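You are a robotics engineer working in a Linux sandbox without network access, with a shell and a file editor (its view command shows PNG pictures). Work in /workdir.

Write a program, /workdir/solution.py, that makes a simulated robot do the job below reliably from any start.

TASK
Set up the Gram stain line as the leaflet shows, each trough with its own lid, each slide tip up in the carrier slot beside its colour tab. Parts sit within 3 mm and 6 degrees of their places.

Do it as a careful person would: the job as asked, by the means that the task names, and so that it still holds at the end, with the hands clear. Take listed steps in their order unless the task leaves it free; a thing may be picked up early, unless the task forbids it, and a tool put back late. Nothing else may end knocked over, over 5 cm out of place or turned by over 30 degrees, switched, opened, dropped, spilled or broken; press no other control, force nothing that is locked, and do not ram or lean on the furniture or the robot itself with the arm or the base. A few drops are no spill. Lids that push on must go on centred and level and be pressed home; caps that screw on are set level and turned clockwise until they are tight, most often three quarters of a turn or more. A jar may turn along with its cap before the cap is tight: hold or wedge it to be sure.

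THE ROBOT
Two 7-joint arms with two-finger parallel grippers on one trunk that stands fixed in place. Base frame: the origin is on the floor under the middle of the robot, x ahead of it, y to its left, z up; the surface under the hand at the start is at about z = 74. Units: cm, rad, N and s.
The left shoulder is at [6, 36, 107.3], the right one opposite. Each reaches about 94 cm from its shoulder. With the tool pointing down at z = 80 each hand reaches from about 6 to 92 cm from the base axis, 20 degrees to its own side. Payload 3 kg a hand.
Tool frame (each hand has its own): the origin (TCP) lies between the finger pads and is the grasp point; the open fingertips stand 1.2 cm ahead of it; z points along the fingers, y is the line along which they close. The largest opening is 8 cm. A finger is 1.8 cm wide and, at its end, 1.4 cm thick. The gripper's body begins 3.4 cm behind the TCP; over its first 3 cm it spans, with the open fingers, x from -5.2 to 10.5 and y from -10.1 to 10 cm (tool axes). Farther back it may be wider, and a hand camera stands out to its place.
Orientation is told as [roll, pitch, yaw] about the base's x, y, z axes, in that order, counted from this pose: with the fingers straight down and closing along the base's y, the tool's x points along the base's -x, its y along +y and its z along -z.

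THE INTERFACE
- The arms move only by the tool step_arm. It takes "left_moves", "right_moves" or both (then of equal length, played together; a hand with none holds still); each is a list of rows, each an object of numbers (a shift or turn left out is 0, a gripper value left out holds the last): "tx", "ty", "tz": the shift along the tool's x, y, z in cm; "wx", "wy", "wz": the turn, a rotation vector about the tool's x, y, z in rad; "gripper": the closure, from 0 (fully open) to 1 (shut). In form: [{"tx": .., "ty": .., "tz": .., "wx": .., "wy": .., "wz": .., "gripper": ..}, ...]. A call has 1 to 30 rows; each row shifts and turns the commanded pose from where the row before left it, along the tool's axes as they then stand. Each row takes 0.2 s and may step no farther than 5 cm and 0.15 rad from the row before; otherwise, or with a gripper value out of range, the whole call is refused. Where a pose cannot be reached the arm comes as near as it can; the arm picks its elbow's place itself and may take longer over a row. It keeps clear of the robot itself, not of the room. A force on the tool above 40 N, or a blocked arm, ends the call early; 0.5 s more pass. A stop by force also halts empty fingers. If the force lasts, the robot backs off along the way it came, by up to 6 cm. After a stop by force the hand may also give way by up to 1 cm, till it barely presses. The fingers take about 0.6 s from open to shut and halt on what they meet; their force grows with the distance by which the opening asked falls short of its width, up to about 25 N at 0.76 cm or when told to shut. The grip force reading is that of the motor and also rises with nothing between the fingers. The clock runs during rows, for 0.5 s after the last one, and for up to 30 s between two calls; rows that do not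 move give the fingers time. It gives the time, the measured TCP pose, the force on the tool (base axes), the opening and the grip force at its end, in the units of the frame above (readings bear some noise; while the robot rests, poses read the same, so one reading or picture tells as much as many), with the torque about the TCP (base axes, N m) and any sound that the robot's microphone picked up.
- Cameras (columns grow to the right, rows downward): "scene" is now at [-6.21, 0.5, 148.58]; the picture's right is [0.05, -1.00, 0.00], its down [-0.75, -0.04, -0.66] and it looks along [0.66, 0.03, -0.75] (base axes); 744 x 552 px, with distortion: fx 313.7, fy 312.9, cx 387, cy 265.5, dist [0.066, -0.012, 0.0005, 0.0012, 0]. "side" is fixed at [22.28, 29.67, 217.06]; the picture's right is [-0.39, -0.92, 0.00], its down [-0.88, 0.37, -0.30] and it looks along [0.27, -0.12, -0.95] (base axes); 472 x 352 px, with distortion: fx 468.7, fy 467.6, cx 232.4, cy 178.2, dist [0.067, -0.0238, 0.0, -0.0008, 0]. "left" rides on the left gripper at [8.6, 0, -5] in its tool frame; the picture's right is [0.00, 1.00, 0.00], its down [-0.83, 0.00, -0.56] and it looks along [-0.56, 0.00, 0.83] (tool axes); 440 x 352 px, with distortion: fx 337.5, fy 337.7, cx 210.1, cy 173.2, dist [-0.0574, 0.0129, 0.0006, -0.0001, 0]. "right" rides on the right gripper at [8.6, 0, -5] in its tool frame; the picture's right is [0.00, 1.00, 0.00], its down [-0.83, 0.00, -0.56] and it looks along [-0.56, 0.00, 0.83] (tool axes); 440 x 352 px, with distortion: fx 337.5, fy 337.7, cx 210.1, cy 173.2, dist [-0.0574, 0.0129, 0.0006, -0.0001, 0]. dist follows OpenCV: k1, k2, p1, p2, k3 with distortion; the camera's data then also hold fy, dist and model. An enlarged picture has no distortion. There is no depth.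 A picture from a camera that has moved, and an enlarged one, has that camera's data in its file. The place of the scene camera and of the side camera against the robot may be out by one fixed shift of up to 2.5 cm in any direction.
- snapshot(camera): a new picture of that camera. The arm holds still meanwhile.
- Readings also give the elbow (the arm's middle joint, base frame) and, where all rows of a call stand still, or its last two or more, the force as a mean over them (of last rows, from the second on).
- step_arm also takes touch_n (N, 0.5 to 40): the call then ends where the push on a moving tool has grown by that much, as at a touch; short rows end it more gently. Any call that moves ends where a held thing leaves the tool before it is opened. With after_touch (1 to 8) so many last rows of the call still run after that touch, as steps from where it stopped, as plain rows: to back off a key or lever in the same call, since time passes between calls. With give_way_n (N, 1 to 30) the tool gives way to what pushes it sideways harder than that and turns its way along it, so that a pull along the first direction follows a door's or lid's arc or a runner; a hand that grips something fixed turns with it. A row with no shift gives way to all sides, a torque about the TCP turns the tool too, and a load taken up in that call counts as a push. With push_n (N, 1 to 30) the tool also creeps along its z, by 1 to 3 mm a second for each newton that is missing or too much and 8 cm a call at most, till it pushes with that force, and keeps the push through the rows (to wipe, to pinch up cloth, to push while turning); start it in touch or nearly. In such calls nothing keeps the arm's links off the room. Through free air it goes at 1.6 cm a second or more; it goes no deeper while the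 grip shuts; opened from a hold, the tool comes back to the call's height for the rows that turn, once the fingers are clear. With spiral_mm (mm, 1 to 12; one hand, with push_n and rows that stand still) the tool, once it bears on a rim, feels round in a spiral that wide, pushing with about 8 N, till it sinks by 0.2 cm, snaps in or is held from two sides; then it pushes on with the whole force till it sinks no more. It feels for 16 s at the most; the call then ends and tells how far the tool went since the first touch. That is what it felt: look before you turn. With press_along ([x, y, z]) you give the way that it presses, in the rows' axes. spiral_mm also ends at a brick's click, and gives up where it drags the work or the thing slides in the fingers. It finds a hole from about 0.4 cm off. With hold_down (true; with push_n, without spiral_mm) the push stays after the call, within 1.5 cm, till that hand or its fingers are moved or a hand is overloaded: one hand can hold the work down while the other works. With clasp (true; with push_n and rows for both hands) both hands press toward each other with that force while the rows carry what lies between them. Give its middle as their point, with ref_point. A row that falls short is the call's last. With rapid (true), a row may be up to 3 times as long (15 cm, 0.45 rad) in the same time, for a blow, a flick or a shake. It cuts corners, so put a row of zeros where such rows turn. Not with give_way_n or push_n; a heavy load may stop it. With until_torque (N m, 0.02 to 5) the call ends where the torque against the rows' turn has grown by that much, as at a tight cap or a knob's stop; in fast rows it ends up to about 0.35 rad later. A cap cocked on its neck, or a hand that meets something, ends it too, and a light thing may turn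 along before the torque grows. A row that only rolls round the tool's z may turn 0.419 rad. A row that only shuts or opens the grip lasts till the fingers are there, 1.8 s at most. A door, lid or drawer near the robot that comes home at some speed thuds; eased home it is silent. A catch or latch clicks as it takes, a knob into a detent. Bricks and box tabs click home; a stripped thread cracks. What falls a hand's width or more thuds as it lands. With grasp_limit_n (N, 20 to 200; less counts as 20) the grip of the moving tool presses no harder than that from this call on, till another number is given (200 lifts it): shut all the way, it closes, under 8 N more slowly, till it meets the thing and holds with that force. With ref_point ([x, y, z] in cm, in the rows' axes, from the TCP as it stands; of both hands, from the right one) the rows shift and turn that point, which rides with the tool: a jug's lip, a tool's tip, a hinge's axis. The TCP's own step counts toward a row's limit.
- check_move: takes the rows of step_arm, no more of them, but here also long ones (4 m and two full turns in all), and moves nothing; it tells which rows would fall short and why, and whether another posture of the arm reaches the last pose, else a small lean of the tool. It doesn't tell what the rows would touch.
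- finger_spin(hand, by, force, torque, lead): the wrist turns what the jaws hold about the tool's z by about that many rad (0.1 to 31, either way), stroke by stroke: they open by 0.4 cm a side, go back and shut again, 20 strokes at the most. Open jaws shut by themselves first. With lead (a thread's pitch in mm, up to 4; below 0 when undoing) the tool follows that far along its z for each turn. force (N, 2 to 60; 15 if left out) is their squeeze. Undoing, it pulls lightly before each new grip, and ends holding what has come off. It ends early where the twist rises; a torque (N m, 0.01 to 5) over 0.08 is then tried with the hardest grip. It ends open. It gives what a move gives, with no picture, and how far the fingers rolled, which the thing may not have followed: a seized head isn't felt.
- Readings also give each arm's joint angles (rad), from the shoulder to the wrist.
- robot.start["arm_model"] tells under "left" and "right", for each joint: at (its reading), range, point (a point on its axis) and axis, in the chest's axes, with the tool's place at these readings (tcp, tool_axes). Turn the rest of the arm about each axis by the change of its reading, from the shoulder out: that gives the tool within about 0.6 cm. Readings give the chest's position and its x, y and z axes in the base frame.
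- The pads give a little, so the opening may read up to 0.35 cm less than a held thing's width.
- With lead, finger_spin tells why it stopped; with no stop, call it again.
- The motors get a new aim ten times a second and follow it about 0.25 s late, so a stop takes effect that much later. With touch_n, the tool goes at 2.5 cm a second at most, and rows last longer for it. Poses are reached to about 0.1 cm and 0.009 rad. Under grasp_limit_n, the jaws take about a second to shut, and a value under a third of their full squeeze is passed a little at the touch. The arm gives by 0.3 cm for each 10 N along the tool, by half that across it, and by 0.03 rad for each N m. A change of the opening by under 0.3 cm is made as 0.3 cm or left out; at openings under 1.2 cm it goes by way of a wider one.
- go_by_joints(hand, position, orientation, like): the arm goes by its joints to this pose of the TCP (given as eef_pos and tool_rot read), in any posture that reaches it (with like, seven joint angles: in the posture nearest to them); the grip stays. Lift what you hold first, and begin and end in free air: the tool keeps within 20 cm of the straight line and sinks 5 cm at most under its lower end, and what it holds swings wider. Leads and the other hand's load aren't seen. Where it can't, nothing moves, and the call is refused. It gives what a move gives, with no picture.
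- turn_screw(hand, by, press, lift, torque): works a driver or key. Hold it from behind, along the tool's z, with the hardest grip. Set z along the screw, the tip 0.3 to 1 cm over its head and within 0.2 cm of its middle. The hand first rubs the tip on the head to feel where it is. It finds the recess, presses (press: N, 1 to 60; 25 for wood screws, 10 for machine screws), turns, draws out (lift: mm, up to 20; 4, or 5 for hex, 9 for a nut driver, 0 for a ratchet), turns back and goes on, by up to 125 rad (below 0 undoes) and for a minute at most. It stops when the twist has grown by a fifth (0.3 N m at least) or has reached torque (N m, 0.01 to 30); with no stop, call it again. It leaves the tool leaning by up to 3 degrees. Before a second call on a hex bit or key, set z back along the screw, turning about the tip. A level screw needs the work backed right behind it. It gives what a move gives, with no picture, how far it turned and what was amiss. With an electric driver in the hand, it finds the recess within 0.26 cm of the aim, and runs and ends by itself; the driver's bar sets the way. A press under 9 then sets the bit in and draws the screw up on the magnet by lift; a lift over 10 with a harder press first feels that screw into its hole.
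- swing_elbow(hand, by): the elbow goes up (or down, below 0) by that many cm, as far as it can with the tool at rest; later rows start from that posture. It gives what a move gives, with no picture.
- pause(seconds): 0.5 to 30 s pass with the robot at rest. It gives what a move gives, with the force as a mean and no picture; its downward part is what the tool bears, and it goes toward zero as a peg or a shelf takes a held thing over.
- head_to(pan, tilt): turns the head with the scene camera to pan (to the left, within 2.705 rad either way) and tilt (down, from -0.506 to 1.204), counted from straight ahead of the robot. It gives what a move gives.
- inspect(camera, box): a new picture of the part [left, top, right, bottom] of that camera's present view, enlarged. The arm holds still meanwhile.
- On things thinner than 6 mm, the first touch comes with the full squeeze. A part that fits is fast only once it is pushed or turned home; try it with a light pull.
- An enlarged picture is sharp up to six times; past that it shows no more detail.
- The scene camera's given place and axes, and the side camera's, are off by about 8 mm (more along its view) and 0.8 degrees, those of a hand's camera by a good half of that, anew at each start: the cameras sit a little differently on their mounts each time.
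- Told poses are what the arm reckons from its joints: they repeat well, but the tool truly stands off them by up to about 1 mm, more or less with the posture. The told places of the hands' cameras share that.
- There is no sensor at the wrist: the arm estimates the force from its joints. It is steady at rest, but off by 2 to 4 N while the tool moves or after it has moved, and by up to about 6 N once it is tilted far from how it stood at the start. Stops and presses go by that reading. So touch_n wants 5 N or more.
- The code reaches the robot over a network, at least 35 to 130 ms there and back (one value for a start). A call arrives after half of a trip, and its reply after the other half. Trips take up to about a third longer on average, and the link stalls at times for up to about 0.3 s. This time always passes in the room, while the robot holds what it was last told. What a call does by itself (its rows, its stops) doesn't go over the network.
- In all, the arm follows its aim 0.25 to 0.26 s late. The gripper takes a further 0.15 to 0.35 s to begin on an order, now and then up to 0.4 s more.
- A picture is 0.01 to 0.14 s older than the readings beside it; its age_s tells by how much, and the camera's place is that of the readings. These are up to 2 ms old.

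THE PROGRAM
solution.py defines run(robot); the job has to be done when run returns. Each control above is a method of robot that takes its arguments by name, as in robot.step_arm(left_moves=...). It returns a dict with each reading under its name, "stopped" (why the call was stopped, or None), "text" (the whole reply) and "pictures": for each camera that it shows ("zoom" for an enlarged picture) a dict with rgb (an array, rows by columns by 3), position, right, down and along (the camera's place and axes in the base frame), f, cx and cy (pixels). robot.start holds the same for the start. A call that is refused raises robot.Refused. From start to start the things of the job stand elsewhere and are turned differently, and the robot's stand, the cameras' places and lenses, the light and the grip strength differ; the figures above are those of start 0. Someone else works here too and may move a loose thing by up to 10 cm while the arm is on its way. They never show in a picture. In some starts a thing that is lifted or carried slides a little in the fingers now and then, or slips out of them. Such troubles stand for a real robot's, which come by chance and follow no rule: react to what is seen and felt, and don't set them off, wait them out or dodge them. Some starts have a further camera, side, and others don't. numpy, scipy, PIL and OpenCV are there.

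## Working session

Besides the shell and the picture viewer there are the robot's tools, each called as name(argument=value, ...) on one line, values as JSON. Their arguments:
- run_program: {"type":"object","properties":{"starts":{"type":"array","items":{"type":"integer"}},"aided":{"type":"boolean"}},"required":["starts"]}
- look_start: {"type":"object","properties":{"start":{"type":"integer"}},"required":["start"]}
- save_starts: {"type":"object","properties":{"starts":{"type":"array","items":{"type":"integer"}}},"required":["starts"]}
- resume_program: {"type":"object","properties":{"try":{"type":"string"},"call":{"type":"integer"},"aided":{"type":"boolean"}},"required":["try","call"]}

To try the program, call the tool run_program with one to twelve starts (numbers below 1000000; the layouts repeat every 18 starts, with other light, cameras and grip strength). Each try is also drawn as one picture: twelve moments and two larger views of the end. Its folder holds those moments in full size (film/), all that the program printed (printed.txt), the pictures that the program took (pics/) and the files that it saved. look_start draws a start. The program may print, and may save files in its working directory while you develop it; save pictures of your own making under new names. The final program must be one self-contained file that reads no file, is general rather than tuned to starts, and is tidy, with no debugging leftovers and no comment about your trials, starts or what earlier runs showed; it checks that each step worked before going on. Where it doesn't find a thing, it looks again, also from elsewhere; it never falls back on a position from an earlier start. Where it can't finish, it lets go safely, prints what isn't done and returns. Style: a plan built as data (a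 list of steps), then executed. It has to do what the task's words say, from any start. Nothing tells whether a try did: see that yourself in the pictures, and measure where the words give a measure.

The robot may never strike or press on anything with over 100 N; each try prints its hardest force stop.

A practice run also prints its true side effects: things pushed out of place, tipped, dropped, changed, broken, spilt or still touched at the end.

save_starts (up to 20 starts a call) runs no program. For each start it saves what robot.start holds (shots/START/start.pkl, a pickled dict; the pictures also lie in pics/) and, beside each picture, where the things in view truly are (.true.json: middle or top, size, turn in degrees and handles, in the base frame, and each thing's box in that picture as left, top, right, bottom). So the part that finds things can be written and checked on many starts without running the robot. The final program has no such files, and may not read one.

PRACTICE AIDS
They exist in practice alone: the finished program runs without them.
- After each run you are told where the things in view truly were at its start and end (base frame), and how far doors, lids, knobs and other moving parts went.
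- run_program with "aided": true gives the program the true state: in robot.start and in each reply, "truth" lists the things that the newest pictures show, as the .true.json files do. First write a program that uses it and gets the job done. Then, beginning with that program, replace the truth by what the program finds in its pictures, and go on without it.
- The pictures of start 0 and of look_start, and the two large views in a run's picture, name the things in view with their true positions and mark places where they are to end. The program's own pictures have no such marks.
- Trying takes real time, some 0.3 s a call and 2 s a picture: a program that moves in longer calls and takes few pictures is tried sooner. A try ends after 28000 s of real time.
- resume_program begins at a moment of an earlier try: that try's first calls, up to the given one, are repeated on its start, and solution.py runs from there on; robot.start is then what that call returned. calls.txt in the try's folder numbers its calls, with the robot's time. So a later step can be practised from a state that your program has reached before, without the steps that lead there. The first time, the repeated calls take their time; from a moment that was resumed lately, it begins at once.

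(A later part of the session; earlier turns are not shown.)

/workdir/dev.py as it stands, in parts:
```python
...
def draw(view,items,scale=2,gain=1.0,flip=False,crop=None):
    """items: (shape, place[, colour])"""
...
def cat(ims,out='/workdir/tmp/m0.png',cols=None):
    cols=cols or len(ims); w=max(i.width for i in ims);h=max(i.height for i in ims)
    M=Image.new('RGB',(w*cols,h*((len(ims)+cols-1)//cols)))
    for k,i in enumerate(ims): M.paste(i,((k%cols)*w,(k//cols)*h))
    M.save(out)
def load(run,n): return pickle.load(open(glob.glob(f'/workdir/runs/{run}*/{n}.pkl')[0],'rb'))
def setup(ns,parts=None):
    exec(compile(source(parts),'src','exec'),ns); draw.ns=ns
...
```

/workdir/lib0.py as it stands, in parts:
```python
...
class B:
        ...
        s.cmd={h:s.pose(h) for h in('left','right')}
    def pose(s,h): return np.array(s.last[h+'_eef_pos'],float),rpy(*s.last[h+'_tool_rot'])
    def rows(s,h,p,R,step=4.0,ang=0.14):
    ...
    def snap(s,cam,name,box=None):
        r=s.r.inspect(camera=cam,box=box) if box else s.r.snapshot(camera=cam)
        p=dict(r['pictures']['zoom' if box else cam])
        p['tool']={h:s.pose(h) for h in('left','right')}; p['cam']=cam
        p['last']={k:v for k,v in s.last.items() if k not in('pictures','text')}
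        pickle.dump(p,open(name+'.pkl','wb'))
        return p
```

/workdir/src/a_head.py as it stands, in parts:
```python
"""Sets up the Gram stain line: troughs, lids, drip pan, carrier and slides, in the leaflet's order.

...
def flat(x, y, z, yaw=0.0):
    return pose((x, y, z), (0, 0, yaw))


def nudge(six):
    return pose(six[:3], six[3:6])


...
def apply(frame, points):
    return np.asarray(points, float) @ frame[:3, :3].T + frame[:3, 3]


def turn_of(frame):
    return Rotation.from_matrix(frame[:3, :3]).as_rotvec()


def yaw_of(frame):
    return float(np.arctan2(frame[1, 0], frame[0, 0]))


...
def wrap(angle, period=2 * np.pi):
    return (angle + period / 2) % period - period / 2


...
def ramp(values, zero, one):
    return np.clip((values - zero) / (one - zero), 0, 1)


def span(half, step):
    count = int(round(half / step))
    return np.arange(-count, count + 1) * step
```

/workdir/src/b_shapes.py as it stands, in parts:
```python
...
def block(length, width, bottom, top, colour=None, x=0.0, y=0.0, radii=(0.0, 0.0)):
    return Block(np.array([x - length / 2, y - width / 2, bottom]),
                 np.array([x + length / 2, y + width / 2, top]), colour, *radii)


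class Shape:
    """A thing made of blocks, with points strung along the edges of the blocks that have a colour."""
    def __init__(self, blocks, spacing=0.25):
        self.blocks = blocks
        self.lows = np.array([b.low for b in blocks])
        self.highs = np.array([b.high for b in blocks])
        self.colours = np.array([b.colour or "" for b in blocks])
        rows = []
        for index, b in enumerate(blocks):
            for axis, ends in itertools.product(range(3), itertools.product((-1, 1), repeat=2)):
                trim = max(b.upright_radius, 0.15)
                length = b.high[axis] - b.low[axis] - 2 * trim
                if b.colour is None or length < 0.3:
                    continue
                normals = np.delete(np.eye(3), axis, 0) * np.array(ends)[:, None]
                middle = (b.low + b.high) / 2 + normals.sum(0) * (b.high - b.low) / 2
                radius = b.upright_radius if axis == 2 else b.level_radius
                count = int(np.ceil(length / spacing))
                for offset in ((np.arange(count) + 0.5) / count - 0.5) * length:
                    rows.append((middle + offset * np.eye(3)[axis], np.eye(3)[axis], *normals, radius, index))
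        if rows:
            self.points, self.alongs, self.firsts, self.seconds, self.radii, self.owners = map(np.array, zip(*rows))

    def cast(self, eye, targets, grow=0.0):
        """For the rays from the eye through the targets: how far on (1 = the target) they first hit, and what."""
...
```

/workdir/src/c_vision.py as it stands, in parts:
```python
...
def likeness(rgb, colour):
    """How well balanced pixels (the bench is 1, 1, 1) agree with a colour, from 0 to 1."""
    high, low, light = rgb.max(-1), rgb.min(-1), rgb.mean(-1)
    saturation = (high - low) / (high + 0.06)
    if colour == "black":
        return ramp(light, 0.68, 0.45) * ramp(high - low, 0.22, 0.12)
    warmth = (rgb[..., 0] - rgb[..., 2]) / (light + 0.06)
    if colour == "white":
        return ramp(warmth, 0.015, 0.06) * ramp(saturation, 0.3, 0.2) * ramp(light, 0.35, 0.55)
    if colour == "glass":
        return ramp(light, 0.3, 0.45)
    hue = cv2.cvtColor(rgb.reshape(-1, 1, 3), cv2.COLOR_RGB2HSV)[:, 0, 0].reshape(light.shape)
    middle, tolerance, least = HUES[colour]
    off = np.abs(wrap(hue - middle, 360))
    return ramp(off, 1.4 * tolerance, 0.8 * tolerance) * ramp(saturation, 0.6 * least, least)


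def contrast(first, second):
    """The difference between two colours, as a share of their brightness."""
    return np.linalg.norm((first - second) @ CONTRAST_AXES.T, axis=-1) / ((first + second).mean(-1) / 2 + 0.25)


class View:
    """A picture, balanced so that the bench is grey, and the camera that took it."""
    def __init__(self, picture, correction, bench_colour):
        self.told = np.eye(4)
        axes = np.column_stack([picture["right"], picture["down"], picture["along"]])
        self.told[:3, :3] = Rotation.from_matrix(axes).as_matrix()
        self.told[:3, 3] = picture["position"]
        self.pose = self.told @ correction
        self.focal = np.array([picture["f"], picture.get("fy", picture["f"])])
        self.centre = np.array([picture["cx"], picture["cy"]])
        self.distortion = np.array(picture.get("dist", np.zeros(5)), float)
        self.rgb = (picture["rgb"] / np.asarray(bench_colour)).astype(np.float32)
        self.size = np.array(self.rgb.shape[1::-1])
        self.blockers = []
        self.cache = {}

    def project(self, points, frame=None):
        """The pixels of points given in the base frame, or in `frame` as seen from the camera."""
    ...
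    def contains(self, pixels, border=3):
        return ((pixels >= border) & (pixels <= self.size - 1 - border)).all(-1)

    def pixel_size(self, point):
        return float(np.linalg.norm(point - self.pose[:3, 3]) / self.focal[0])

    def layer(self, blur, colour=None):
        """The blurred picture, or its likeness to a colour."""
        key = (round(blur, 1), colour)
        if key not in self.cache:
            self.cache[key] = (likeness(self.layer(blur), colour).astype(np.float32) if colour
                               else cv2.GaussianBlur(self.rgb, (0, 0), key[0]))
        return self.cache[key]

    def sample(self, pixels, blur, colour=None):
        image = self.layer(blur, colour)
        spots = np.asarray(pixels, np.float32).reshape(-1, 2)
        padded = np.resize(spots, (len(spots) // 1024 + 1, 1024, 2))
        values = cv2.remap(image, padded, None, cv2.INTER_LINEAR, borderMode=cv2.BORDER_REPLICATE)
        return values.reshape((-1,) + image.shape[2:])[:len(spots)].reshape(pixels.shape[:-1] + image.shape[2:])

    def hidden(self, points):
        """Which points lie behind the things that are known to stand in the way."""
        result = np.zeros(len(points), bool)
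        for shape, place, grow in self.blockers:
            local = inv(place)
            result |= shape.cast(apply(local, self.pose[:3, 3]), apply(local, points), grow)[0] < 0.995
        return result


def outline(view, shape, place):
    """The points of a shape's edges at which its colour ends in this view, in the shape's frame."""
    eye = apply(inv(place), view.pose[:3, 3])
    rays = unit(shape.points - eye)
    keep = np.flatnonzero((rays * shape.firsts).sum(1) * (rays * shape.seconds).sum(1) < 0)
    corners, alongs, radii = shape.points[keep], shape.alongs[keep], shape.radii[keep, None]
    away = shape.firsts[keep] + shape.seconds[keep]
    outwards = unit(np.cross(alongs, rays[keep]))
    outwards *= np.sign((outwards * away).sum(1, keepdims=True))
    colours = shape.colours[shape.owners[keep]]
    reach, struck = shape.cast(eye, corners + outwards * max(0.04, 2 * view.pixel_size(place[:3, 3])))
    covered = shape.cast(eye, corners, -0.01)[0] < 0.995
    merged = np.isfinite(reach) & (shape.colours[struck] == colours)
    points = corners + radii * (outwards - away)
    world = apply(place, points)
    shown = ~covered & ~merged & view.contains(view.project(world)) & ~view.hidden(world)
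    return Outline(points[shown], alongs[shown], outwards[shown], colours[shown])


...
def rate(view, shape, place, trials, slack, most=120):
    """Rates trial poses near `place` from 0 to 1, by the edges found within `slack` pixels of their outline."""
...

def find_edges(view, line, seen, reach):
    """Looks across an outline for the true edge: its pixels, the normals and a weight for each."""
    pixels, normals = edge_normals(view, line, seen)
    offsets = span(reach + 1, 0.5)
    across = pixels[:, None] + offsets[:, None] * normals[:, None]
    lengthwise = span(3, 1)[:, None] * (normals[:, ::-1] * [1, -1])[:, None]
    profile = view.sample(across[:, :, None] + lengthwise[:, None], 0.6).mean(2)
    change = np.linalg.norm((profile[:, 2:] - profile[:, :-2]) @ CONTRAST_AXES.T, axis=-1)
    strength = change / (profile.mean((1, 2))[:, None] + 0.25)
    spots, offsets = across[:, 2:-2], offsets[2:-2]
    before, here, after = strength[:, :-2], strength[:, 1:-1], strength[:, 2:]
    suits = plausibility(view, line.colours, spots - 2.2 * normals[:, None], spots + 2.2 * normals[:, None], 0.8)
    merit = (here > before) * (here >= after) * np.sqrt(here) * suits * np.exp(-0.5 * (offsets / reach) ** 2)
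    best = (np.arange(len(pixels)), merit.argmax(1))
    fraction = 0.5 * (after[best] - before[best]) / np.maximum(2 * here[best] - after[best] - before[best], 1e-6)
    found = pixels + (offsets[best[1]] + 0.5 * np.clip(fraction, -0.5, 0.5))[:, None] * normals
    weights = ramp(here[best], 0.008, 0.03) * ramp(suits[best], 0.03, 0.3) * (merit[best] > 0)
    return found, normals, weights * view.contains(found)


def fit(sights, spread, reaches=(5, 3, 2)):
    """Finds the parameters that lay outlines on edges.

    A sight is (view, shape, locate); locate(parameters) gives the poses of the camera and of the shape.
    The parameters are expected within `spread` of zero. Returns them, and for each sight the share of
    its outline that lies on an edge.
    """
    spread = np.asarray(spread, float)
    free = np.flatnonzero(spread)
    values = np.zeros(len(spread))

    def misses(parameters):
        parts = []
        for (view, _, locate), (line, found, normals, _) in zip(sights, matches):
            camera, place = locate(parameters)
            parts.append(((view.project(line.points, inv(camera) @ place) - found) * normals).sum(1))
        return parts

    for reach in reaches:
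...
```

View /workdir/tmp/m0.png

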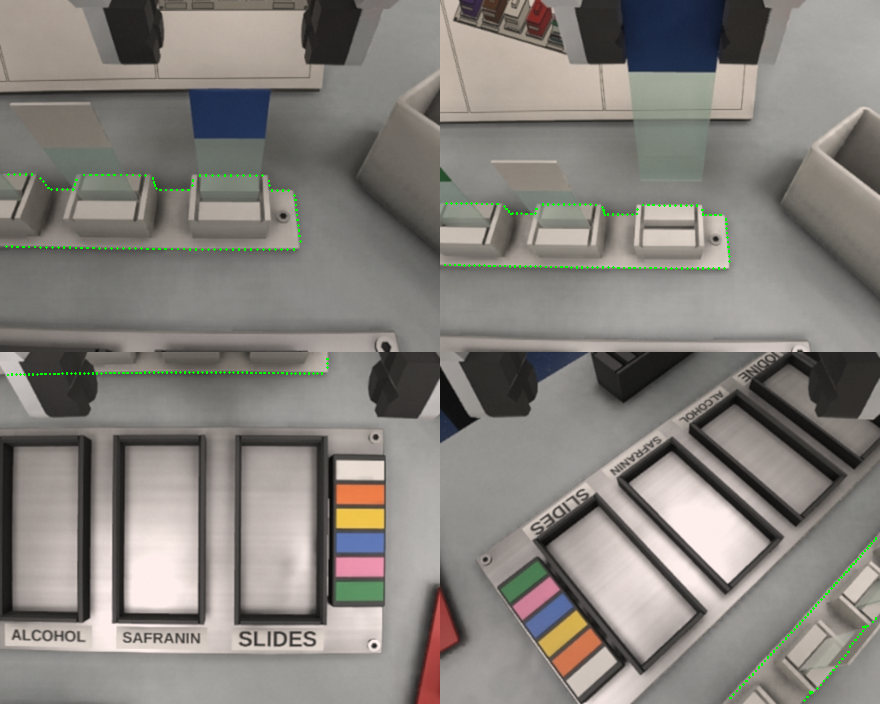

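```bash
cd /workdir; python - <<'EOF'
s=open('src/b_shapes.py').read()
s=s.replace('''        self.colours = np.array([b.colour or "" for b in blocks])
''','''        self.colours = np.array([b.colour or "" for b in blocks])
        self.corners = np.array([list(itertools.product(*zip(b.low, b.high))) for b in blocks])
''')
s=s.rstrip('\n')+'''

    def distance(self, points):
        """The least distance between the blocks and points given in the shape's frame."""
        beyond = np.maximum(self.lows - points[:, None], points[:, None] - self.highs).clip(0)
        return float(np.sqrt((beyond ** 2).sum(2).min()))

    def skin(self, spacing=1.0):
        """Points strewn over the faces of the blocks."""
        parts = []
        for b in self.blocks:
            lines = [np.linspace(low, high, int((high - low) / spacing) + 2) for low, high in zip(b.low, b.high)]
            points = np.array(list(itertools.product(*lines)))
            parts.append(points[((points == b.low) | (points == b.high)).any(1)])
        return np.vstack(parts)


# The frame of a thing lies in the middle of its underside; that of the rack on the floor of its middle bay.
BENCH_HEIGHT = 74.0
PLATE = 0.45
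RIM = 1.12
BAYS = [7.6 * (2 - index) for index in range(5)]
TAB_ROW = -20.1
SLOTS = [1.5 * (2.5 - index) for index in range(6)]
HOLDERS = [5.6 * (2.5 - index) for index in range(6)]
SLIDE_FOOT = 0.8


def rack_shape():
    blocks = [block(9.52, 3.34, 0, 1.0, "black", y=TAB_ROW)]
    for y, side in itertools.product(BAYS, (-1, 1)):
        for bottom, top, wall in ((0, RIM - 0.3, 0.44), (RIM - 0.3, RIM, 0.32)):
            blocks.append(block(11.75, wall, bottom, top, "black", y=y + side * (5.76 - wall) / 2))
            blocks.append(block(wall, 5.76, bottom, top, "black", x=side * (11.75 - wall) / 2, y=y))
    return Shape(blocks, 0.6)


def tray_shape(colour, height):
    return Shape([block(10.8, 4.8, 0, height, colour, radii=(0.32, 0.1))])


def lid_shape(colour):
    return Shape([block(10.1, 4.1, 0, 0.7), block(10.8, 4.8, 0.7, 1.0, colour, radii=(0.1, 0.07)),
                  block(3.6, 1.4, 1.0, 2.6, colour, radii=(0.1, 0.07))])


def slide_shape(colour):
    return Shape([block(0.1, 2.6, 0, 5.4, "glass"), block(0.1, 2.6, 5.4, 7.6, colour)], 0.12)


def finger_blocks(opening):
    return [block(1.8, thickness, back, front, y=side * (opening + thickness) / 2) for side in (-1, 1)
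            for thickness, back, front in ((1.4, -0.75, 1.2), (2.1, -2.1, -0.75), (2.7, -3.4, -2.1))]


RACK = rack_shape()
RACK_BULK = Shape([block(14.2, 40.7, -PLATE, 0, x=-0.7, y=-1.35), block(11.75, 39.9, 0, RIM, y=-1.85)])
STAND = Shape([block(3.25, 34.7, 0, 0.3, "white")] + [block(2.25, 3.6, 0.3, 2.4, "white", y=y) for y in HOLDERS], 0.4)
LEAFLET = Shape([block(0.3, 42, 0, 30, "white")], 1.0)
LEAFLET_LEAN = 0.52
# The gripper without its fingers, in the tool's frame: body, cable block, camera and wrist.
PALM = Shape([block(4.1, 20.4, -11, -3.4), block(3.2, 3.6, -8.3, -4.4, x=-3.6),
              block(9.1, 2.8, -8.2, -4.7, x=6.55), block(10, 10, -22, -11)])


'''
open('src/b_shapes.py','w').write(s)
s=open('src/c_vision.py').read()
s=s.replace('''    def hidden(self, points):
        """Which points lie behind the things that are known to stand in the way."""
        result = np.zeros(len(points), bool)
        for shape, place, grow in self.blockers:
            local = inv(place)
            result |= shape.cast(apply(local, self.pose[:3, 3]), apply(local, points), grow)[0] < 0.995
        return result
''','''    def hidden(self, points, owner):
        """Which points of a shape lie behind the other things that are known to stand in the picture."""
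        result = np.zeros(len(points), bool)
        for shape, place in self.things:
            if shape is not owner:
                local = inv(place)
                result |= shape.cast(apply(local, self.pose[:3, 3]), apply(local, points), 0.08)[0] < 0.985
        return result

    def silhouette(self, shape, place, level, middle, half, cell):
        """A map of the level plane round `middle`, with ones where the shape covers it as seen from the camera."""
        eye, corners = self.pose[:3, 3], apply(place, shape.corners)
        spots = eye[:2] + (corners[..., :2] - eye[:2]) * (eye[2] - level) / np.maximum(eye[2] - corners[..., 2:], 1)
        count = int(round(half / cell))
        mask = np.zeros((2 * count + 1, 2 * count + 1), np.uint8)
        for polygon in ((spots - middle)[..., ::-1] / cell + count).clip(-9999, 9999):
            cv2.fillConvexPoly(mask, cv2.convexHull((16 * polygon).astype(np.int32)), 1, shift=4)
        return mask
''').replace("self.blockers = []","self.things = []").replace("~view.hidden(world)","~view.hidden(world, shape)")
s=s.replace('''def outline(view, shape, place):''','''def match(view, shape, place, reach, yaws, cell=0.4):
    """Shifts a shape by up to `reach` and turns it by each yaw till its colour fills its silhouette and ends there.

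    Returns the best pose and its score, which is 1 at the most.
    """
    colour, middle, level = shape.colours[-1], place[:2, 3], place[2, 3]
    eye, top = view.pose[:3, 3], apply(place, shape.corners)[..., 2].max()
    stretch = (eye[2] - level) / max(eye[2] - top, 5)
    half = stretch * np.linalg.norm(shape.corners[..., :2], axis=-1).max() + 3 * cell
    half = cell * np.ceil((half + (stretch - 1) * np.linalg.norm(middle - eye[:2])) / cell)
    axis = span(reach + half, cell)
    ground = np.stack(np.broadcast_arrays(middle[0] + axis[:, None], middle[1] + axis, level), -1)
    pixels = view.project(ground)
    free = view.contains(pixels, 0).astype(np.float32)
    for other, other_place in view.things:
        if other is not shape:
            free *= 1 - view.silhouette(other, other_place, level, middle, axis[-1], cell)
    fill = view.sample(pixels, max(0.6, 0.3 * cell / view.pixel_size(place[:3, 3])), colour) * free
    best = (place, -1.0)
    for yaw in yaws:
        turned = pose(place[:3, 3]) @ pose(turn=(0, 0, yaw)) @ pose(turn=turn_of(place))
        inside = view.silhouette(shape, turned, level, middle, half, cell)
        band = cv2.dilate(inside, np.ones((5, 5), np.uint8)) - inside
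        scores = cv2.matchTemplate(fill, (inside / inside.sum() - band / band.sum()).astype(np.float32), cv2.TM_CCORR)
        if scores.max() > best[1]:
            shift = (np.array(np.unravel_index(scores.argmax(), scores.shape)) - len(scores) // 2) * cell
            best = (pose((*shift, 0)) @ turned, float(scores.max()))
    return best


def outline(view, shape, place):''')
open('src/c_vision.py','w').write(s)
EOF
cat > tmp/t1.py <<'EOF'
import sys; sys.path.insert(0,'/workdir')
from dev import *
setup(globals(),'abc')
def truth(s):
    T={}
    for f in glob.glob(f'/workdir/shots/{s}/pics/*.true.json'):
        for t in json.load(open(f))['things']: T[t['name']]=t
    return T
ims=[]
for s in range(18):
    st=pickle.load(open(f'/workdir/shots/{s}/start.pkl','rb')); p=st['pictures']['scene']; T=truth(s)
    sl=[t['centre'] for n,t in T.items() if 'tipped' in n]; R=np.mean(sl,0)[:2]+[-12.2,1.15]
    v=View(p,np.eye(4),(1,1,1))
    g=np.array([(x,y,74) for x in range(42,66,2) for y in range(-40,41,2)],float)
    col=np.median(v.sample(v.project(g),1.0),0)
    v=View(p,np.eye(4),col); t=time.time()
    P,sc=match(v,RACK,flat(55,0,74.45),30,span(.3,.05),.3)
    x,sh=fit([(v,RACK,lambda x:(v.pose,P@flat(*x)))],[1,1,0,.05],(3,2,2)); P=P@flat(*x)
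    print(s,col.round(),(P[:2,3]-R).round(1),round(yaw_of(P),3),round(sc,2),np.round(sh,2),round(time.time()-t,1))
    if s in(0,3,5,8,9,12):
        c=v.project(P[:3,3]).astype(int); box=(c[0]-190,c[1]-100,c[0]+190,c[1]+70)
        a=draw(v,[],1,crop=box); L=v.layer(.8,'white'); b=Image.fromarray((L*255).astype(np.uint8)).crop(box); L=v.layer(.6,'black'); d=Image.fromarray((L*255).astype(np.uint8)).crop(box)
        ims+=[a,b,d]
cat(ims,cols=3)
EOF
python tmp/t1.py
```

```text
0 [111. 112. 107.] [-0.1  1.4] -0.002 0.44 [0.74] 0.5
1 [106. 108. 117.] [ 2.  -1.1] -0.009 0.33 [0.51] 0.4
2 [114. 112. 104.] [1.  0.8] -0.006 0.5 [0.79] 0.4
3 [120. 126. 126.] [-0.3  0.4] -0.012 0.36 [0.58] 0.4
4 [135. 129. 120.] [ 2.2 -0.2] 0.008 0.34 [0.52] 0.4
5 [103.  96.  96.] [5.2 0.5] -0.009 0.25 [0.36] 0.4
6 [100.  94.  96.] [-0.2  1.4] -0.014 0.37 [0.68] 0.4
7 [138. 136. 130.] [2.9 0.4] -0.014 0.4 [0.67] 0.4
8 [101. 110. 114.] [ 3.3 -0.8] -0.013 0.37 [0.56] 0.4
9 [114. 122. 124.] [1.2 2.5] -0.004 0.41 [0.68] 0.4
10 [148. 153. 151.] [1. 2.] 0.003 0.47 [0.71] 0.4
11 [108. 109. 102.] [-0.2 -0.1] 0.003 0.48 [0.76] 0.4
12 [121. 122. 120.] [ 1.2 -0.2] 0.0 0.34 [0.5] 0.4
13 [114. 116. 116.] [ 0.6 -0.5] -0.009 0.39 [0.61] 0.4
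14 [124. 126. 123.] [2.7 1.1] 0.008 0.42 [0.65] 0.4
15 [118. 122. 119.] [ 0.5 -0.6] -0.017 0.44 [0.78] 0.4
16 [116. 116. 113.] [ 1.6 -0.6] 0.001 0.38 [0.6] 0.4
17 [116. 126. 126.] [2.5 1.1] -0.009 0.38 [0.63] 0.4
```

View /workdir/tmp/m0.png

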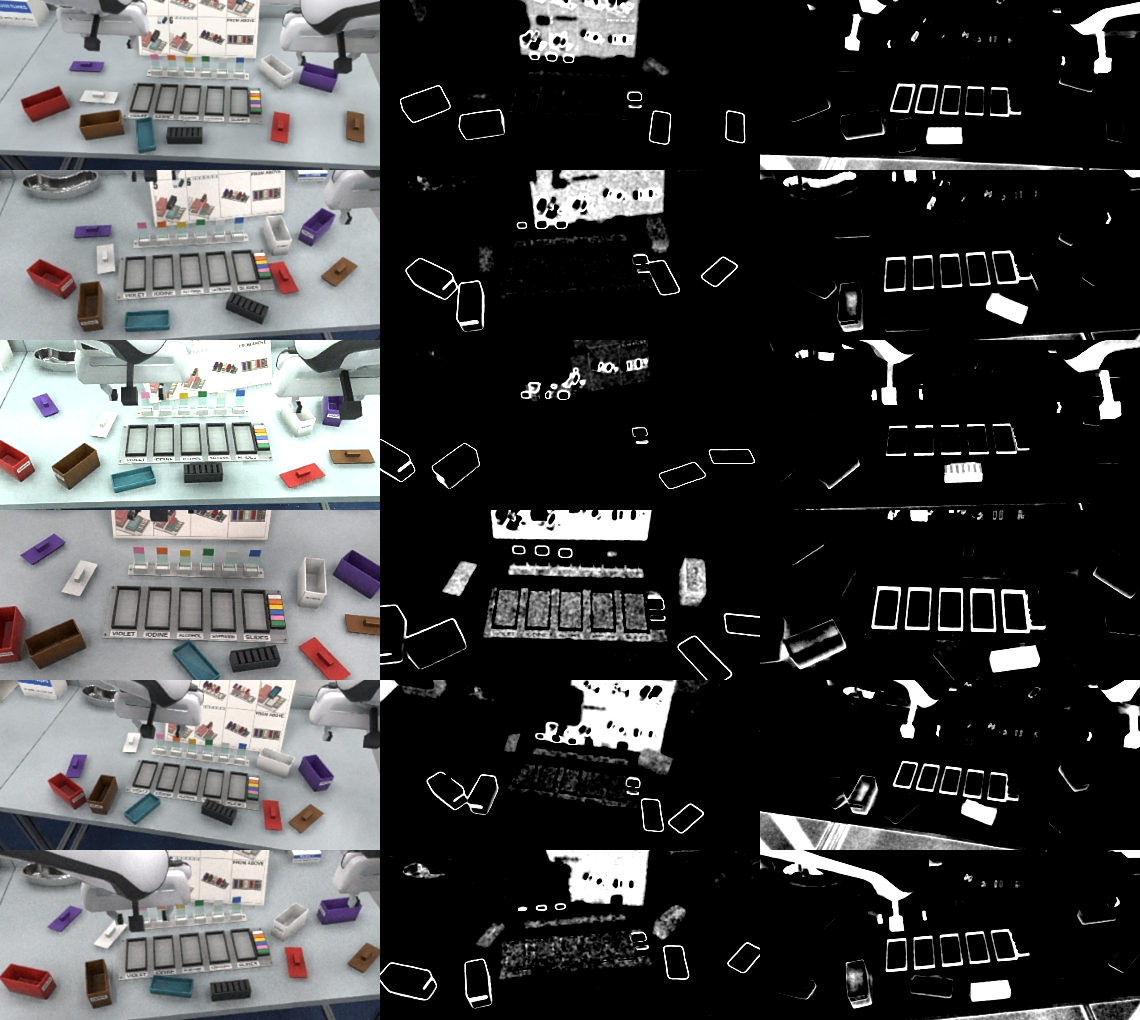

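```bash
cd /workdir; cat >> dev.py <<'EOF'
def truth(s):
    T={}
    for f in glob.glob(f'/workdir/shots/{s}/pics/*.true.json'):
        for t in json.load(open(f))['things']: T[t['name']]=t
    return T
def start(s): return pickle.load(open(f'/workdir/shots/{s}/start.pkl','rb'))
EOF
cat > tmp/t2.py <<'EOF'
import sys; sys.path.insert(0,'/workdir')
from dev import *
setup(globals(),'abc')
def balance(p,C,rack):
    v=View(p,C,(1,1,1))
    g=np.array([(x,y,-PLATE) for x in np.arange(-17,10,1.5) for y in np.arange(-45,45,1.5) if x<-10 or abs(y)>25],float)
    px=v.project(apply(rack,g)); c=v.sample(px[v.contains(px)],1.5)
    keep=np.ones(len(c),bool)
    for tol in (.5,.25,.15):
        m=np.median(c[keep],0); keep=contrast(c/m,np.ones(3))<tol
    return c[keep].mean(0)
ims=[];cal={}
for s in range(18):
    p=start(s)['pictures']['scene']; T=truth(s)
    sl=[t['centre'] for n,t in T.items() if 'tipped' in n]; R=flat(*(np.mean(sl,0)[:2]+[-12.2,1.15]),74.45)
    col=balance(p,np.eye(4),R); v=View(p,np.eye(4),col)
    P,sc=match(v,RACK,R,8,span(.1,.025),.3)
    x,sh=fit([(v,RACK,lambda x:(v.pose,P@flat(*x)))],[1,1,0,.05],(3,2,2)); P=P@flat(*x)
    base=inv(v.told)@R@inv(P)@v.told
    x,sh=fit([(v,RACK,lambda x:(v.told@base@nudge(x),R))],[1.5,1.5,1.5,.015,.015,.015],(3,2,2)); C=base@nudge(x)
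    col=balance(p,C,R); v=View(p,C,col); cal[s]=(C,col,R)
    def at(n,dz,dy=0):
        t=T[n]; F=flat(*t['centre'][:2],74,np.radians(t['yaw']+90))
        return np.median(v.sample(v.project(apply(F,[(a,b,dz) for a in(-4,-3,3,4) for b in(-1,0,1)])),.8),0)
    def w(c): return '%5.2f %5.3f %6.3f'%(c.mean(),(c[0]-c[2])/(c.mean()+.06),(c[0]+c[2]-2*c[1])/(c.mean()+.06))
    def hs(c): h=cv2.cvtColor(c.astype(np.float32)[None,None],cv2.COLOR_RGB2HSV)[0,0]; return '%3.0f %.2f %.2f'%(h[0],(c.max()-c.min())/(c.max()+.06),c.max())
    print('%2d'%s,col.round(),np.round(sh,2),'| wl',w(at('white trough lid',1)),'| wt',w(at('white stain trough',5)),'|',' | '.join(hs(at(n,z)) for n,z in(('red trough lid',1),('brown trough lid',1),('brown stain trough',5),('purple trough lid',1),('drip pan',1),('slide carrier',3.4))))
    if s in(0,3,5,8,9,12):
        c=v.project(R[:3,3]).astype(int); box=(c[0]-190,c[1]-100,c[0]+190,c[1]+70)
        a=draw(v,[],1,crop=box); L=v.layer(.8,'white'); b=Image.fromarray((L*255).astype(np.uint8)).crop(box)
        ims+=[a,b]
cat(ims,cols=2); pickle.dump(cal,open('/workdir/tmp/scal.pkl','wb'))
EOF
python tmp/t2.py
```

```text
 0 [131. 137. 133.] [0.89] | wl  1.20 0.062  0.014 | wt  0.89 0.073  0.001 |   2 0.67 0.98 |  25 0.50 0.65 |  27 0.66 0.31 | 267 0.44 0.76 | 191 0.41 0.58 |   8 0.02 0.29
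 1 [144. 160. 172.] [0.81] | wl  0.99 0.053  0.020 | wt  0.91 0.072  0.006 |   2 0.65 0.97 |  24 0.49 0.74 |  25 0.49 0.32 | 266 0.47 0.82 | 192 0.42 0.54 | 266 0.01 0.32
 2 [125. 127. 120.] [0.91] | wl  1.34 0.058  0.010 | wt  0.90 0.072  0.017 |   2 0.68 1.11 |  25 0.52 0.68 |  27 0.68 0.33 | 267 0.44 0.69 | 193 0.39 0.62 |  18 0.03 0.29
 3 [142. 153. 156.] [0.92] | wl  1.15 0.065  0.011 | wt  0.86 0.064  0.014 |   2 0.66 1.00 |  24 0.50 0.70 |  27 0.59 0.29 | 266 0.43 0.68 | 192 0.37 0.59 | 340 0.02 0.30
 4 [158. 153. 143.] [0.72] | wl  1.41 0.054  0.014 | wt  0.87 0.072  0.014 |   3 0.66 1.00 |  25 0.51 0.68 |  25 0.64 0.28 | 268 0.45 0.82 | 192 0.39 0.57 |  25 0.05 0.30
 5 [162. 168. 164.] [0.91] | wl  1.35 0.058  0.016 | wt  0.85 0.049  0.010 |   2 0.65 1.02 |  24 0.50 0.70 |  27 0.60 0.26 | 267 0.45 0.78 | 192 0.39 0.57 |  15 0.03 0.27
 6 [141. 144. 142.] [0.94] | wl  1.39 0.060  0.012 | wt  0.91 0.070  0.011 |   2 0.66 1.03 |  25 0.51 0.71 |  27 0.65 0.30 | 267 0.47 0.80 | 192 0.39 0.59 |   3 0.03 0.31
 7 [159. 162. 157.] [0.91] | wl  1.28 0.062  0.010 | wt  0.71 0.075 -0.002 |   2 0.65 1.06 |  24 0.50 0.75 |  27 0.62 0.36 | 267 0.45 0.76 | 192 0.39 0.61 | 351 0.03 0.33
 8 [114. 125. 130.] [0.92] | wl  1.20 0.070  0.020 | wt  0.78 0.063  0.005 |   2 0.66 1.11 |  24 0.52 0.74 |  25 0.64 0.21 | 266 0.47 0.79 | 195 0.33 0.62 | 335 0.01 0.30
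 9 [127. 140. 144.] [0.9] | wl  1.44 0.073  0.020 | wt  0.95 0.080  0.010 |   2 0.66 0.98 |  24 0.51 0.72 |  28 0.60 0.26 | 267 0.46 0.79 | 192 0.40 0.63 | 356 0.01 0.28
10 [160. 169. 167.] [0.86] | wl  1.32 0.057  0.019 | wt  0.90 0.067  0.011 |   2 0.66 1.00 |  23 0.50 0.69 |  28 0.64 0.35 | 267 0.46 0.81 | 192 0.38 0.69 | 347 0.02 0.31
11 [140. 150. 143.] [0.94] | wl  1.17 0.060  0.009 | wt  0.76 0.075  0.001 |   2 0.67 1.12 |  24 0.51 0.71 |  27 0.62 0.27 | 267 0.45 0.75 | 192 0.41 0.57 |  47 0.02 0.28
12 [139. 143. 141.] [0.92] | wl  1.34 0.061  0.021 | wt  0.89 0.068  0.008 |   2 0.67 1.01 |  24 0.49 0.62 |  24 0.60 0.28 | 268 0.46 0.82 | 193 0.39 0.51 |  12 0.02 0.30
13 [138. 147. 148.] [0.9] | wl  1.16 0.068  0.011 | wt  0.89 0.067  0.010 |   2 0.66 1.10 |  24 0.51 0.70 |  25 0.56 0.34 | 266 0.45 0.76 | 192 0.40 0.57 | 330 0.02 0.30
14 [140. 148. 146.] [0.87] | wl  1.21 0.056  0.006 | wt  0.70 0.069 -0.007 |   2 0.65 1.03 |  24 0.50 0.77 |  27 0.63 0.29 | 266 0.44 0.72 | 192 0.40 0.59 | 354 0.03 0.33
15 [141. 148. 147.] [0.92] | wl  1.20 0.062  0.010 | wt  0.68 0.073  0.004 |   2 0.66 1.12 |  24 0.50 0.75 |  27 0.62 0.30 | 266 0.46 0.79 | 191 0.38 0.58 | 341 0.03 0.32
16 [142. 151. 147.] [0.92] | wl  1.33 0.058  0.013 | wt  0.80 0.067 -0.001 |   2 0.67 1.12 |  24 0.49 0.70 |  27 0.63 0.26 | 267 0.44 0.70 | 192 0.39 0.64 | 343 0.01 0.30
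17 [133. 150. 151.] [0.92] | wl  1.22 0.065  0.015 | wt  0.74 0.068  0.000 |   2 0.67 1.07 |  24 0.51 0.74 |  28 0.62 0.32 | 266 0.43 0.71 | 191 0.40 0.57 | 255 0.03 0.33
```

View /workdir/tmp/m0.png

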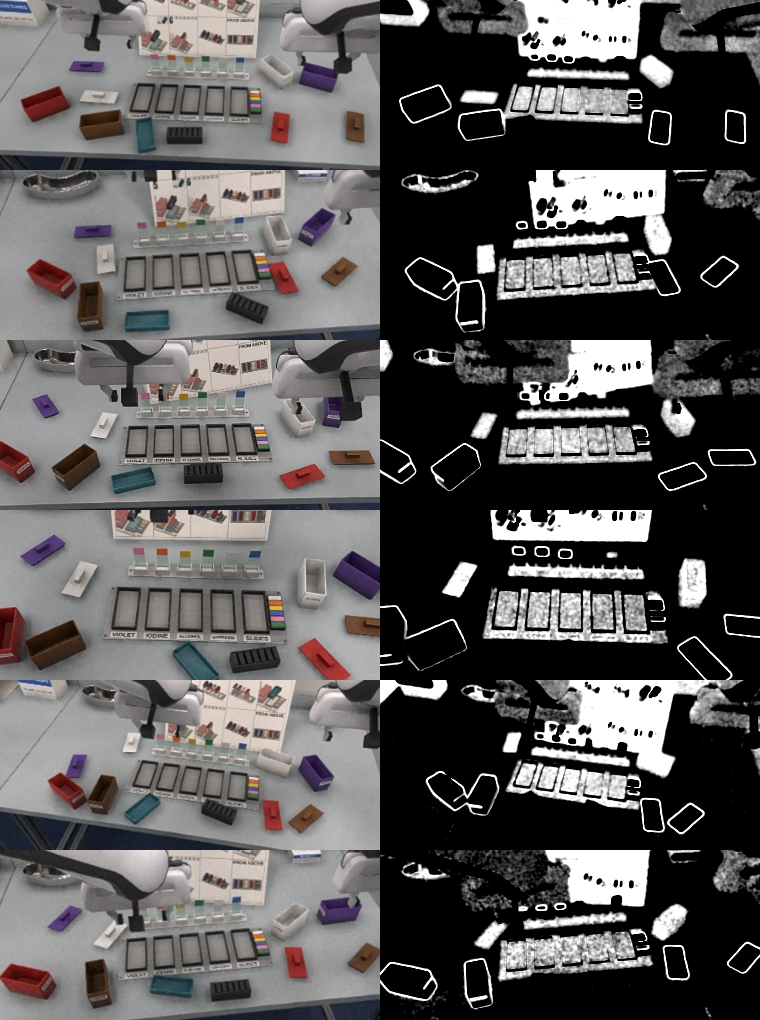

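```bash
cd /workdir; cat > tmp/t3.py <<'EOF'
import sys; sys.path.insert(0,'/workdir')
from dev import *
setup(globals(),'abc')
DOWN=pose(turn=(0,np.pi,0))
for s in range(0,18,2):
    st=start(s); o=[]
    for h in('left','right'):
        T=pose(st[h+'_eef_pos'],Rotation.from_euler('xyz',st[h+'_tool_rot']).as_rotvec())@DOWN
        M=inv(T)@View(st['pictures'][h],np.eye(4),(1,1,1)).told
        o+=[M[:3,3],M[:3,2],np.percentile(st['pictures'][h]['rgb'].max(2),[50,90,99])]
    print(s,*o)
# leaflet + stand + parts in the start pictures
cal=pickle.load(open('/workdir/tmp/scal.pkl','rb')); ims=[]
for s in range(18):
    C,col,R=cal[s]; v=View(start(s)['pictures']['scene'],C,col)
    v.things=[(Shape([block(14.2,40.7,-PLATE,0,'white',x=-.7,y=-1.35)]),R)]
    S,sc=match(v,STAND,flat(R[0,3]+14,R[1,3],74),9,span(.3,.03),.3)
    v.things.append((STAND,S))
    L,sl=match(v,LEAFLET,flat(R[0,3]+24,R[1,3],74)@pose(turn=(0,LEAFLET_LEAN,0)),14,span(.4,.05),.6) if 0 else (None,0)
    print(s,(S[:2,3]-R[:2,3]).round(2),round(yaw_of(S),2),round(sc,2))
EOF
python tmp/t3.py
```

```text
0 [ 8.58  0.02 -5.03] [-0.563  0.001  0.827] [133. 163. 195.] [ 8.68  -0.053 -4.943] [-0.564  0.001  0.826] [139. 160. 185.]
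2 [ 8.62  0.05 -5.04] [-0.562 -0.     0.827] [117. 166. 182.] [ 8.61  -0.079 -4.98 ] [-0.563  0.     0.827] [132. 160. 202.]
4 [ 8.54 -0.01 -5.03] [-0.563 -0.001  0.827] [143. 174. 216.] [ 8.7   -0.003 -4.98 ] [-0.562 -0.002  0.827] [151. 169. 203.]
6 [ 8.6   0.03 -5.01] [-0.564  0.001  0.826] [151. 179. 222.] [ 8.66  -0.023 -4.97 ] [-0.563 -0.001  0.827] [157. 194. 232.]
8 [ 8.615 -0.08  -5.013] [-0.561 -0.003  0.828] [125. 171. 178.] [ 8.61   0.123 -4.953] [-0.562 -0.002  0.827] [144. 169. 213.]
10 [ 8.57   0.057 -5.01 ] [-0.561  0.001  0.828] [145. 154. 168.] [ 8.69 -0.03 -4.96] [-0.562  0.001  0.827] [153. 186. 215.]
12 [ 8.59   0.025 -5.037] [-0.562  0.002  0.827] [126. 164. 204.] [ 8.65 -0.06 -4.99] [-0.562  0.001  0.827] [138. 155. 190.]
14 [ 8.55 -0.01 -5.04] [-0.563 -0.001  0.827] [121. 158. 168.] [ 8.68 -0.03 -4.99] [-0.563 -0.     0.826] [138. 181. 204.]
16 [ 8.59 -0.05 -5.  ] [-0.561 -0.     0.828] [131. 183. 196.] [ 8.63  0.08 -4.95] [-0.561 -0.     0.828] [138. 173. 206.]
0 [11.9 -1.2] 0.0 0.61
1 [11.9 -1.2] 0.0 0.52
2 [11.9 -0.9] 0.0 0.63
3 [11.9 -1.2] 0.0 0.62
4 [11.9 -0.9] 0.0 0.54
5 [11.9 -1.2] 0.0 0.59
6 [11.9 -1.2] 0.0 0.62
7 [11.9 -1.2] 0.0 0.64
8 [12.2 -1.2] 0.0 0.64
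9 [11.9 -1.2] 0.0 0.67
10 [11.9 -1.2] 0.0 0.58
11 [11.9 -1.2] 0.0 0.66
12 [11.9 -1.2] 0.0 0.54
13 [12.2 -1.2] 0.0 0.65
14 [11.9 -1.2] 0.0 0.59
15 [11.9 -1.2] 0.0 0.61
16 [11.9 -1.2] 0.0 0.61
17 [11.9 -1.2] 0.0 0.62
```

```bash
cd /workdir; python - <<'EOF'
s=open('src/c_vision.py').read()
s=s.replace('''        return ramp(light, 0.68, 0.45) * ramp(high - low, 0.22, 0.12)
''','''        return ramp(light, 0.68, 0.45) * ramp(saturation, 0.4, 0.22)
''')
s=s.replace('''        if other is not shape:
            free *=''','''        if other is not shape and colour in other.colours:
            free *=''')
s=s.replace("def fit(sights, spread, reaches=(5, 3, 2)):","def fit(sights, spread, reaches=(5, 3, 2), start=None):")
s=s.replace("    values = np.zeros(len(spread))\n","    values = np.zeros(len(spread)) if start is None else np.array(start, float)\n")
s=s.replace('''def find_edges(view''','''def narrow_down(view, shape, locate, spread):
    """A rough search for the parameters, expected within `spread` of zero, that `locate` turns into a shape's pose."""
    random = np.random.default_rng(0)
    best = np.zeros(len(spread))
    for width, slack in ((1.2, 9), (0.6, 6), (0.3, 4), (0.15, 3)):
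        trials = np.vstack([best, best + width * np.asarray(spread) * random.standard_normal((300, len(spread)))])
        scores = rate(view, shape, locate(best), np.array([locate(trial) for trial in trials]), slack)
        best = trials[(scores - 0.004 * ((trials / np.maximum(spread, 1e-6)) ** 2).sum(1)).argmax()]
    return best


def find_edges(view''')
open('src/c_vision.py','w').write(s)
s=open('src/b_shapes.py').read()
a=s.index('    def distance(self'); b=s.index('# The frame of a thing')
s=s[:a]+'''    def distance(self, points):
        """The least distance between the blocks and points given in the shape's frame."""
        beyond = np.maximum(self.lows - points[:, None], points[:, None] - self.highs).clip(0)
        return float(np.sqrt((beyond ** 2).sum(2).min()))


def gap(shape, place, other, other_place, enough=3.0):
    """The distance between two shapes, up to `enough`. The edges of the second one must bear points."""
    relative = inv(place) @ other_place
    corners = apply(relative, other.corners).reshape(-1, 3)
    if max((corners.min(0) - shape.highs.max(0)).max(), (shape.lows.min(0) - corners.max(0)).max()) > enough:
        return enough
    return min(enough, shape.distance(np.vstack([corners, apply(relative, other.points)])),
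               other.distance(apply(inv(relative), shape.corners).reshape(-1, 3)))


'''+s[b:]
a=s.index('RACK_BULK ='); b=s.index('STAND =')
s=s[:a]+'RACK_PLATE = Shape([block(14.2, 40.7, -PLATE, -0.1, "white", x=-0.7, y=-1.35)], 1.0)\n'+s[b:]
s=s.replace('''LEAFLET_LEAN = 0.52
''','''LEAFLET_FOOT = Shape([block(0.3, 42, 0, 4, "white")], 1.0)
LEAFLET_LEAN = pose(turn=(0, 0.5, 0))
''')
open('src/b_shapes.py','w').write(s)
EOF
cat > tmp/t4.py <<'EOF'
import sys; sys.path.insert(0,'/workdir')
from dev import *
setup(globals(),'abc')
cal=pickle.load(open('/workdir/tmp/scal.pkl','rb')); ims=[]
P={c+' stain trough':tray_shape(c,6) for c in('purple','brown','white','red')}
P.update({c+' trough lid':lid_shape(c) for c in('purple','brown','white','red')}); P['drip pan']=tray_shape('teal',2.2); P['slide carrier']=Shape([block(9.9,3.6,0,3.4,'black')])
for s in range(18):
    C,col,R=cal[s]; v=View(start(s)['pictures']['scene'],C,col); T=truth(s); t0=time.time()
    v.things=[(RACK_PLATE,R),(RACK,R)]
    S,sc=match(v,STAND,flat(R[0,3]+14,R[1,3],74),9,span(.3,.03),.3)
    v.things.append((STAND,S))
    L,sl=match(v,LEAFLET_FOOT,flat(S[0,3]+13,S[1,3],74)@LEAFLET_LEAN,11,span(.4,.04),.4)
    v.things.append((LEAFLET,L)); out=[]; items=[(LEAFLET,L)]
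    for n,sh in P.items():
        c=[match(v,sh,flat(R[0,3]+x,R[1,3]+y,74),11,np.arange(12)*np.pi/12,.5) for x in(-12,8,28) for y in range(-60,61,20)]
        c.sort(key=lambda a:-a[1]); p,sc=match(v,sh,c[0][0],1.5,span(.2,.04),.25)
        x,share=fit([(v,sh,lambda x:(v.pose,p@flat(*x)))],[.5,.5,0,.06],(3,2,2)); p=p@flat(*x)
        nxt=[b[1] for b in c if np.linalg.norm(b[0][:2,3]-p[:2,3])>6][0]
        e=np.linalg.norm(p[:2,3]-T[n]['centre'][:2]); ey=wrap(np.degrees(yaw_of(p))-T[n]['yaw']-90,180)
        out.append('%.2f/%.2f %.2f%s'%(sc,nxt,share[0],' !%s %.1f %.0f'%(n,e,ey) if e>1.2 or abs(ey)>4 else '')); items.append((sh,p))
        v.things.append((sh,p))
    print(s,(L[:2,3]-S[:2,3]).round(0),round(yaw_of(L),2),round(sl,2),'|'.join(out),round(time.time()-t0))
    c=v.project(R[:3,3]).astype(int); box=(c[0]-220,c[1]-150,c[0]+220,c[1]+70); ims.append(draw(v,items,1,crop=box))
cat(ims,cols=3)
EOF
python tmp/t4.py
```

```text
0 [9. 1.] 0.0 0.42 0.85/0.36 0.96|0.83/0.47 0.89|0.78/0.42 0.97|0.88/0.56 1.00|0.84/0.22 0.99|0.84/0.17 1.00|0.77/0.42 1.00|0.87/0.23 1.00|0.85/0.01 1.00|0.83/0.65 1.00 13
1 [ 8. -9.] 0.24 0.24 0.82/0.44 0.97|0.78/0.42 0.99|0.80/0.41 0.92|0.83/0.47 0.98|0.88/0.25 1.00|0.84/0.14 0.89|0.51/0.48 0.58 !white trough lid 48.7 21|0.88/0.07 1.00|0.86/0.01 0.98|0.88/0.60 0.98 14
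2 [13.  4.] -0.16 0.51 0.79/0.39 0.84|0.79/0.51 0.98|0.82/0.42 0.93|0.83/0.49 1.00|0.86/0.17 1.00|0.87/0.15 1.00|0.68/0.40 1.00|0.89/0.24 1.00|0.86/0.23 1.00|0.88/0.63 1.00 11
3 [  9. -10.] 0.08 0.38 0.77/0.39 0.98|0.76/0.50 0.76|0.83/0.44 0.90|0.81/0.49 0.99|0.85/0.05 0.99|0.83/0.18 1.00|0.82/0.43 1.00|0.87/0.22 1.00|0.86/0.01 1.00|0.85/0.55 1.00 11
4 [13. -4.] 0.12 0.33 0.76/0.42 0.80|0.77/0.40 0.97|0.77/0.45 0.80|0.85/0.52 0.99|0.85/0.04 1.00|0.84/0.16 0.90|0.56/0.38 1.00|0.86/0.07 1.00|0.84/0.01 1.00|0.82/0.64 1.00 12
5 [10. -7.] 0.24 0.38 0.54/0.46 0.31 !purple stain trough 2.1 -4|0.81/0.38 0.95|0.59/0.38 0.71|0.82/0.43 0.99|0.86/0.06 1.00|0.86/0.25 1.00|0.73/0.38 1.00|0.89/0.09 1.00|0.87/0.01 1.00|0.60/0.64 0.88 13
6 [12. -4.] -0.2 0.49 0.78/0.49 0.94|0.78/0.42 0.83|0.79/0.38 0.86|0.84/0.51 0.96|0.87/0.05 1.00|0.86/0.16 1.00|0.75/0.40 0.99|0.88/0.25 1.00|0.86/0.01 1.00|0.90/0.58 1.00 12
7 [11. -2.] 0.2 0.49 0.84/0.44 0.97|0.78/0.42 0.83|0.81/0.39 1.00|0.85/0.47 0.98|0.87/0.21 0.90|0.87/0.18 1.00|0.69/0.44 0.99|0.90/0.26 0.90|0.86/0.11 0.99|0.86/0.44 1.00 11
8 [11.  2.] 0.04 0.53 0.89/0.41 0.99|0.86/0.44 0.96|0.77/0.42 0.98|0.82/0.49 0.92|0.88/0.07 1.00|0.85/0.14 0.90|0.83/0.49 1.00|0.90/0.26 1.00|0.88/0.03 1.00|0.87/0.67 1.00 10
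9 [6. 8.] 0.04 0.29 0.82/0.42 0.98|0.74/0.50 0.97|0.63/0.42 0.94|0.79/0.52 0.99|0.84/0.04 0.89|0.83/0.20 1.00|0.44/0.49 0.73 !white trough lid 43.6 13|0.87/0.24 1.00|0.84/0.01 1.00|0.80/0.61 0.96 13
10 [7. 7.] 0.04 0.29 0.77/0.40 0.98|0.77/0.40 0.89|0.65/0.40 0.87|0.90/0.50 1.00|0.86/0.06 0.90|0.84/0.18 1.00|0.45/0.38 0.56 !white trough lid 51.4 -13|0.89/0.21 1.00|0.85/0.03 0.97|0.89/0.35 1.00 12
11 [  7. -11.] 0.04 0.29 0.81/0.47 0.97|0.78/0.40 0.93|0.78/0.40 0.96|0.89/0.56 0.94|0.86/0.06 1.00|0.85/0.18 1.00|0.64/0.44 0.90|0.89/0.23 1.00|0.86/0.04 1.00|0.72/0.54 0.97 12
12 [ 7. -6.] 0.12 0.24 0.74/0.37 0.89|0.74/0.46 0.78|0.76/0.34 0.92|0.82/0.53 0.98|0.84/0.06 0.99|0.83/0.16 1.00|0.74/0.42 0.91|0.88/0.07 1.00|0.85/0.02 1.00|0.85/0.63 1.00 12
13 [  8. -11.] 0.04 0.36 0.84/0.37 0.93|0.79/0.40 0.99|0.75/0.39 0.86|0.85/0.50 0.98|0.85/0.09 1.00|0.84/0.19 1.00|0.81/0.41 0.90|0.89/0.25 1.00|0.86/0.01 1.00|0.87/0.63 1.00 12
14 [14. -8.] -0.04 0.5 0.82/0.36 0.98|0.76/0.41 0.97|0.68/0.34 0.85|0.82/0.44 0.99|0.83/0.03 0.99|0.83/0.15 0.90|0.63/0.34 1.00|0.86/0.21 1.00|0.84/0.03 1.00|0.85/0.43 1.00 12
15 [6. 1.] 0.0 0.39 0.76/0.54 0.80|0.77/0.50 0.84|0.78/0.37 0.65|0.82/0.47 0.84|0.86/0.10 0.99|0.86/0.17 1.00|0.73/0.42 1.00|0.89/0.22 1.00|0.86/0.03 0.98|0.85/0.64 1.00 11
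16 [11. -5.] 0.12 0.47 0.82/0.42 0.97|0.76/0.39 0.97|0.80/0.40 0.92|0.85/0.53 0.98|0.86/0.04 1.00|0.82/0.17 1.00|0.74/0.40 1.00|0.87/0.23 1.00|0.85/0.01 1.00|0.86/0.37 1.00 12
17 [ 9. -0.] -0.2 0.4 0.82/0.47 0.98|0.79/0.47 0.92|0.79/0.40 0.94|0.80/0.48 0.97|0.85/0.03 1.00|0.84/0.16 1.00|0.77/0.38 0.90|0.88/0.21 1.00|0.86/0.03 1.00|0.89/0.65 1.00 12
```

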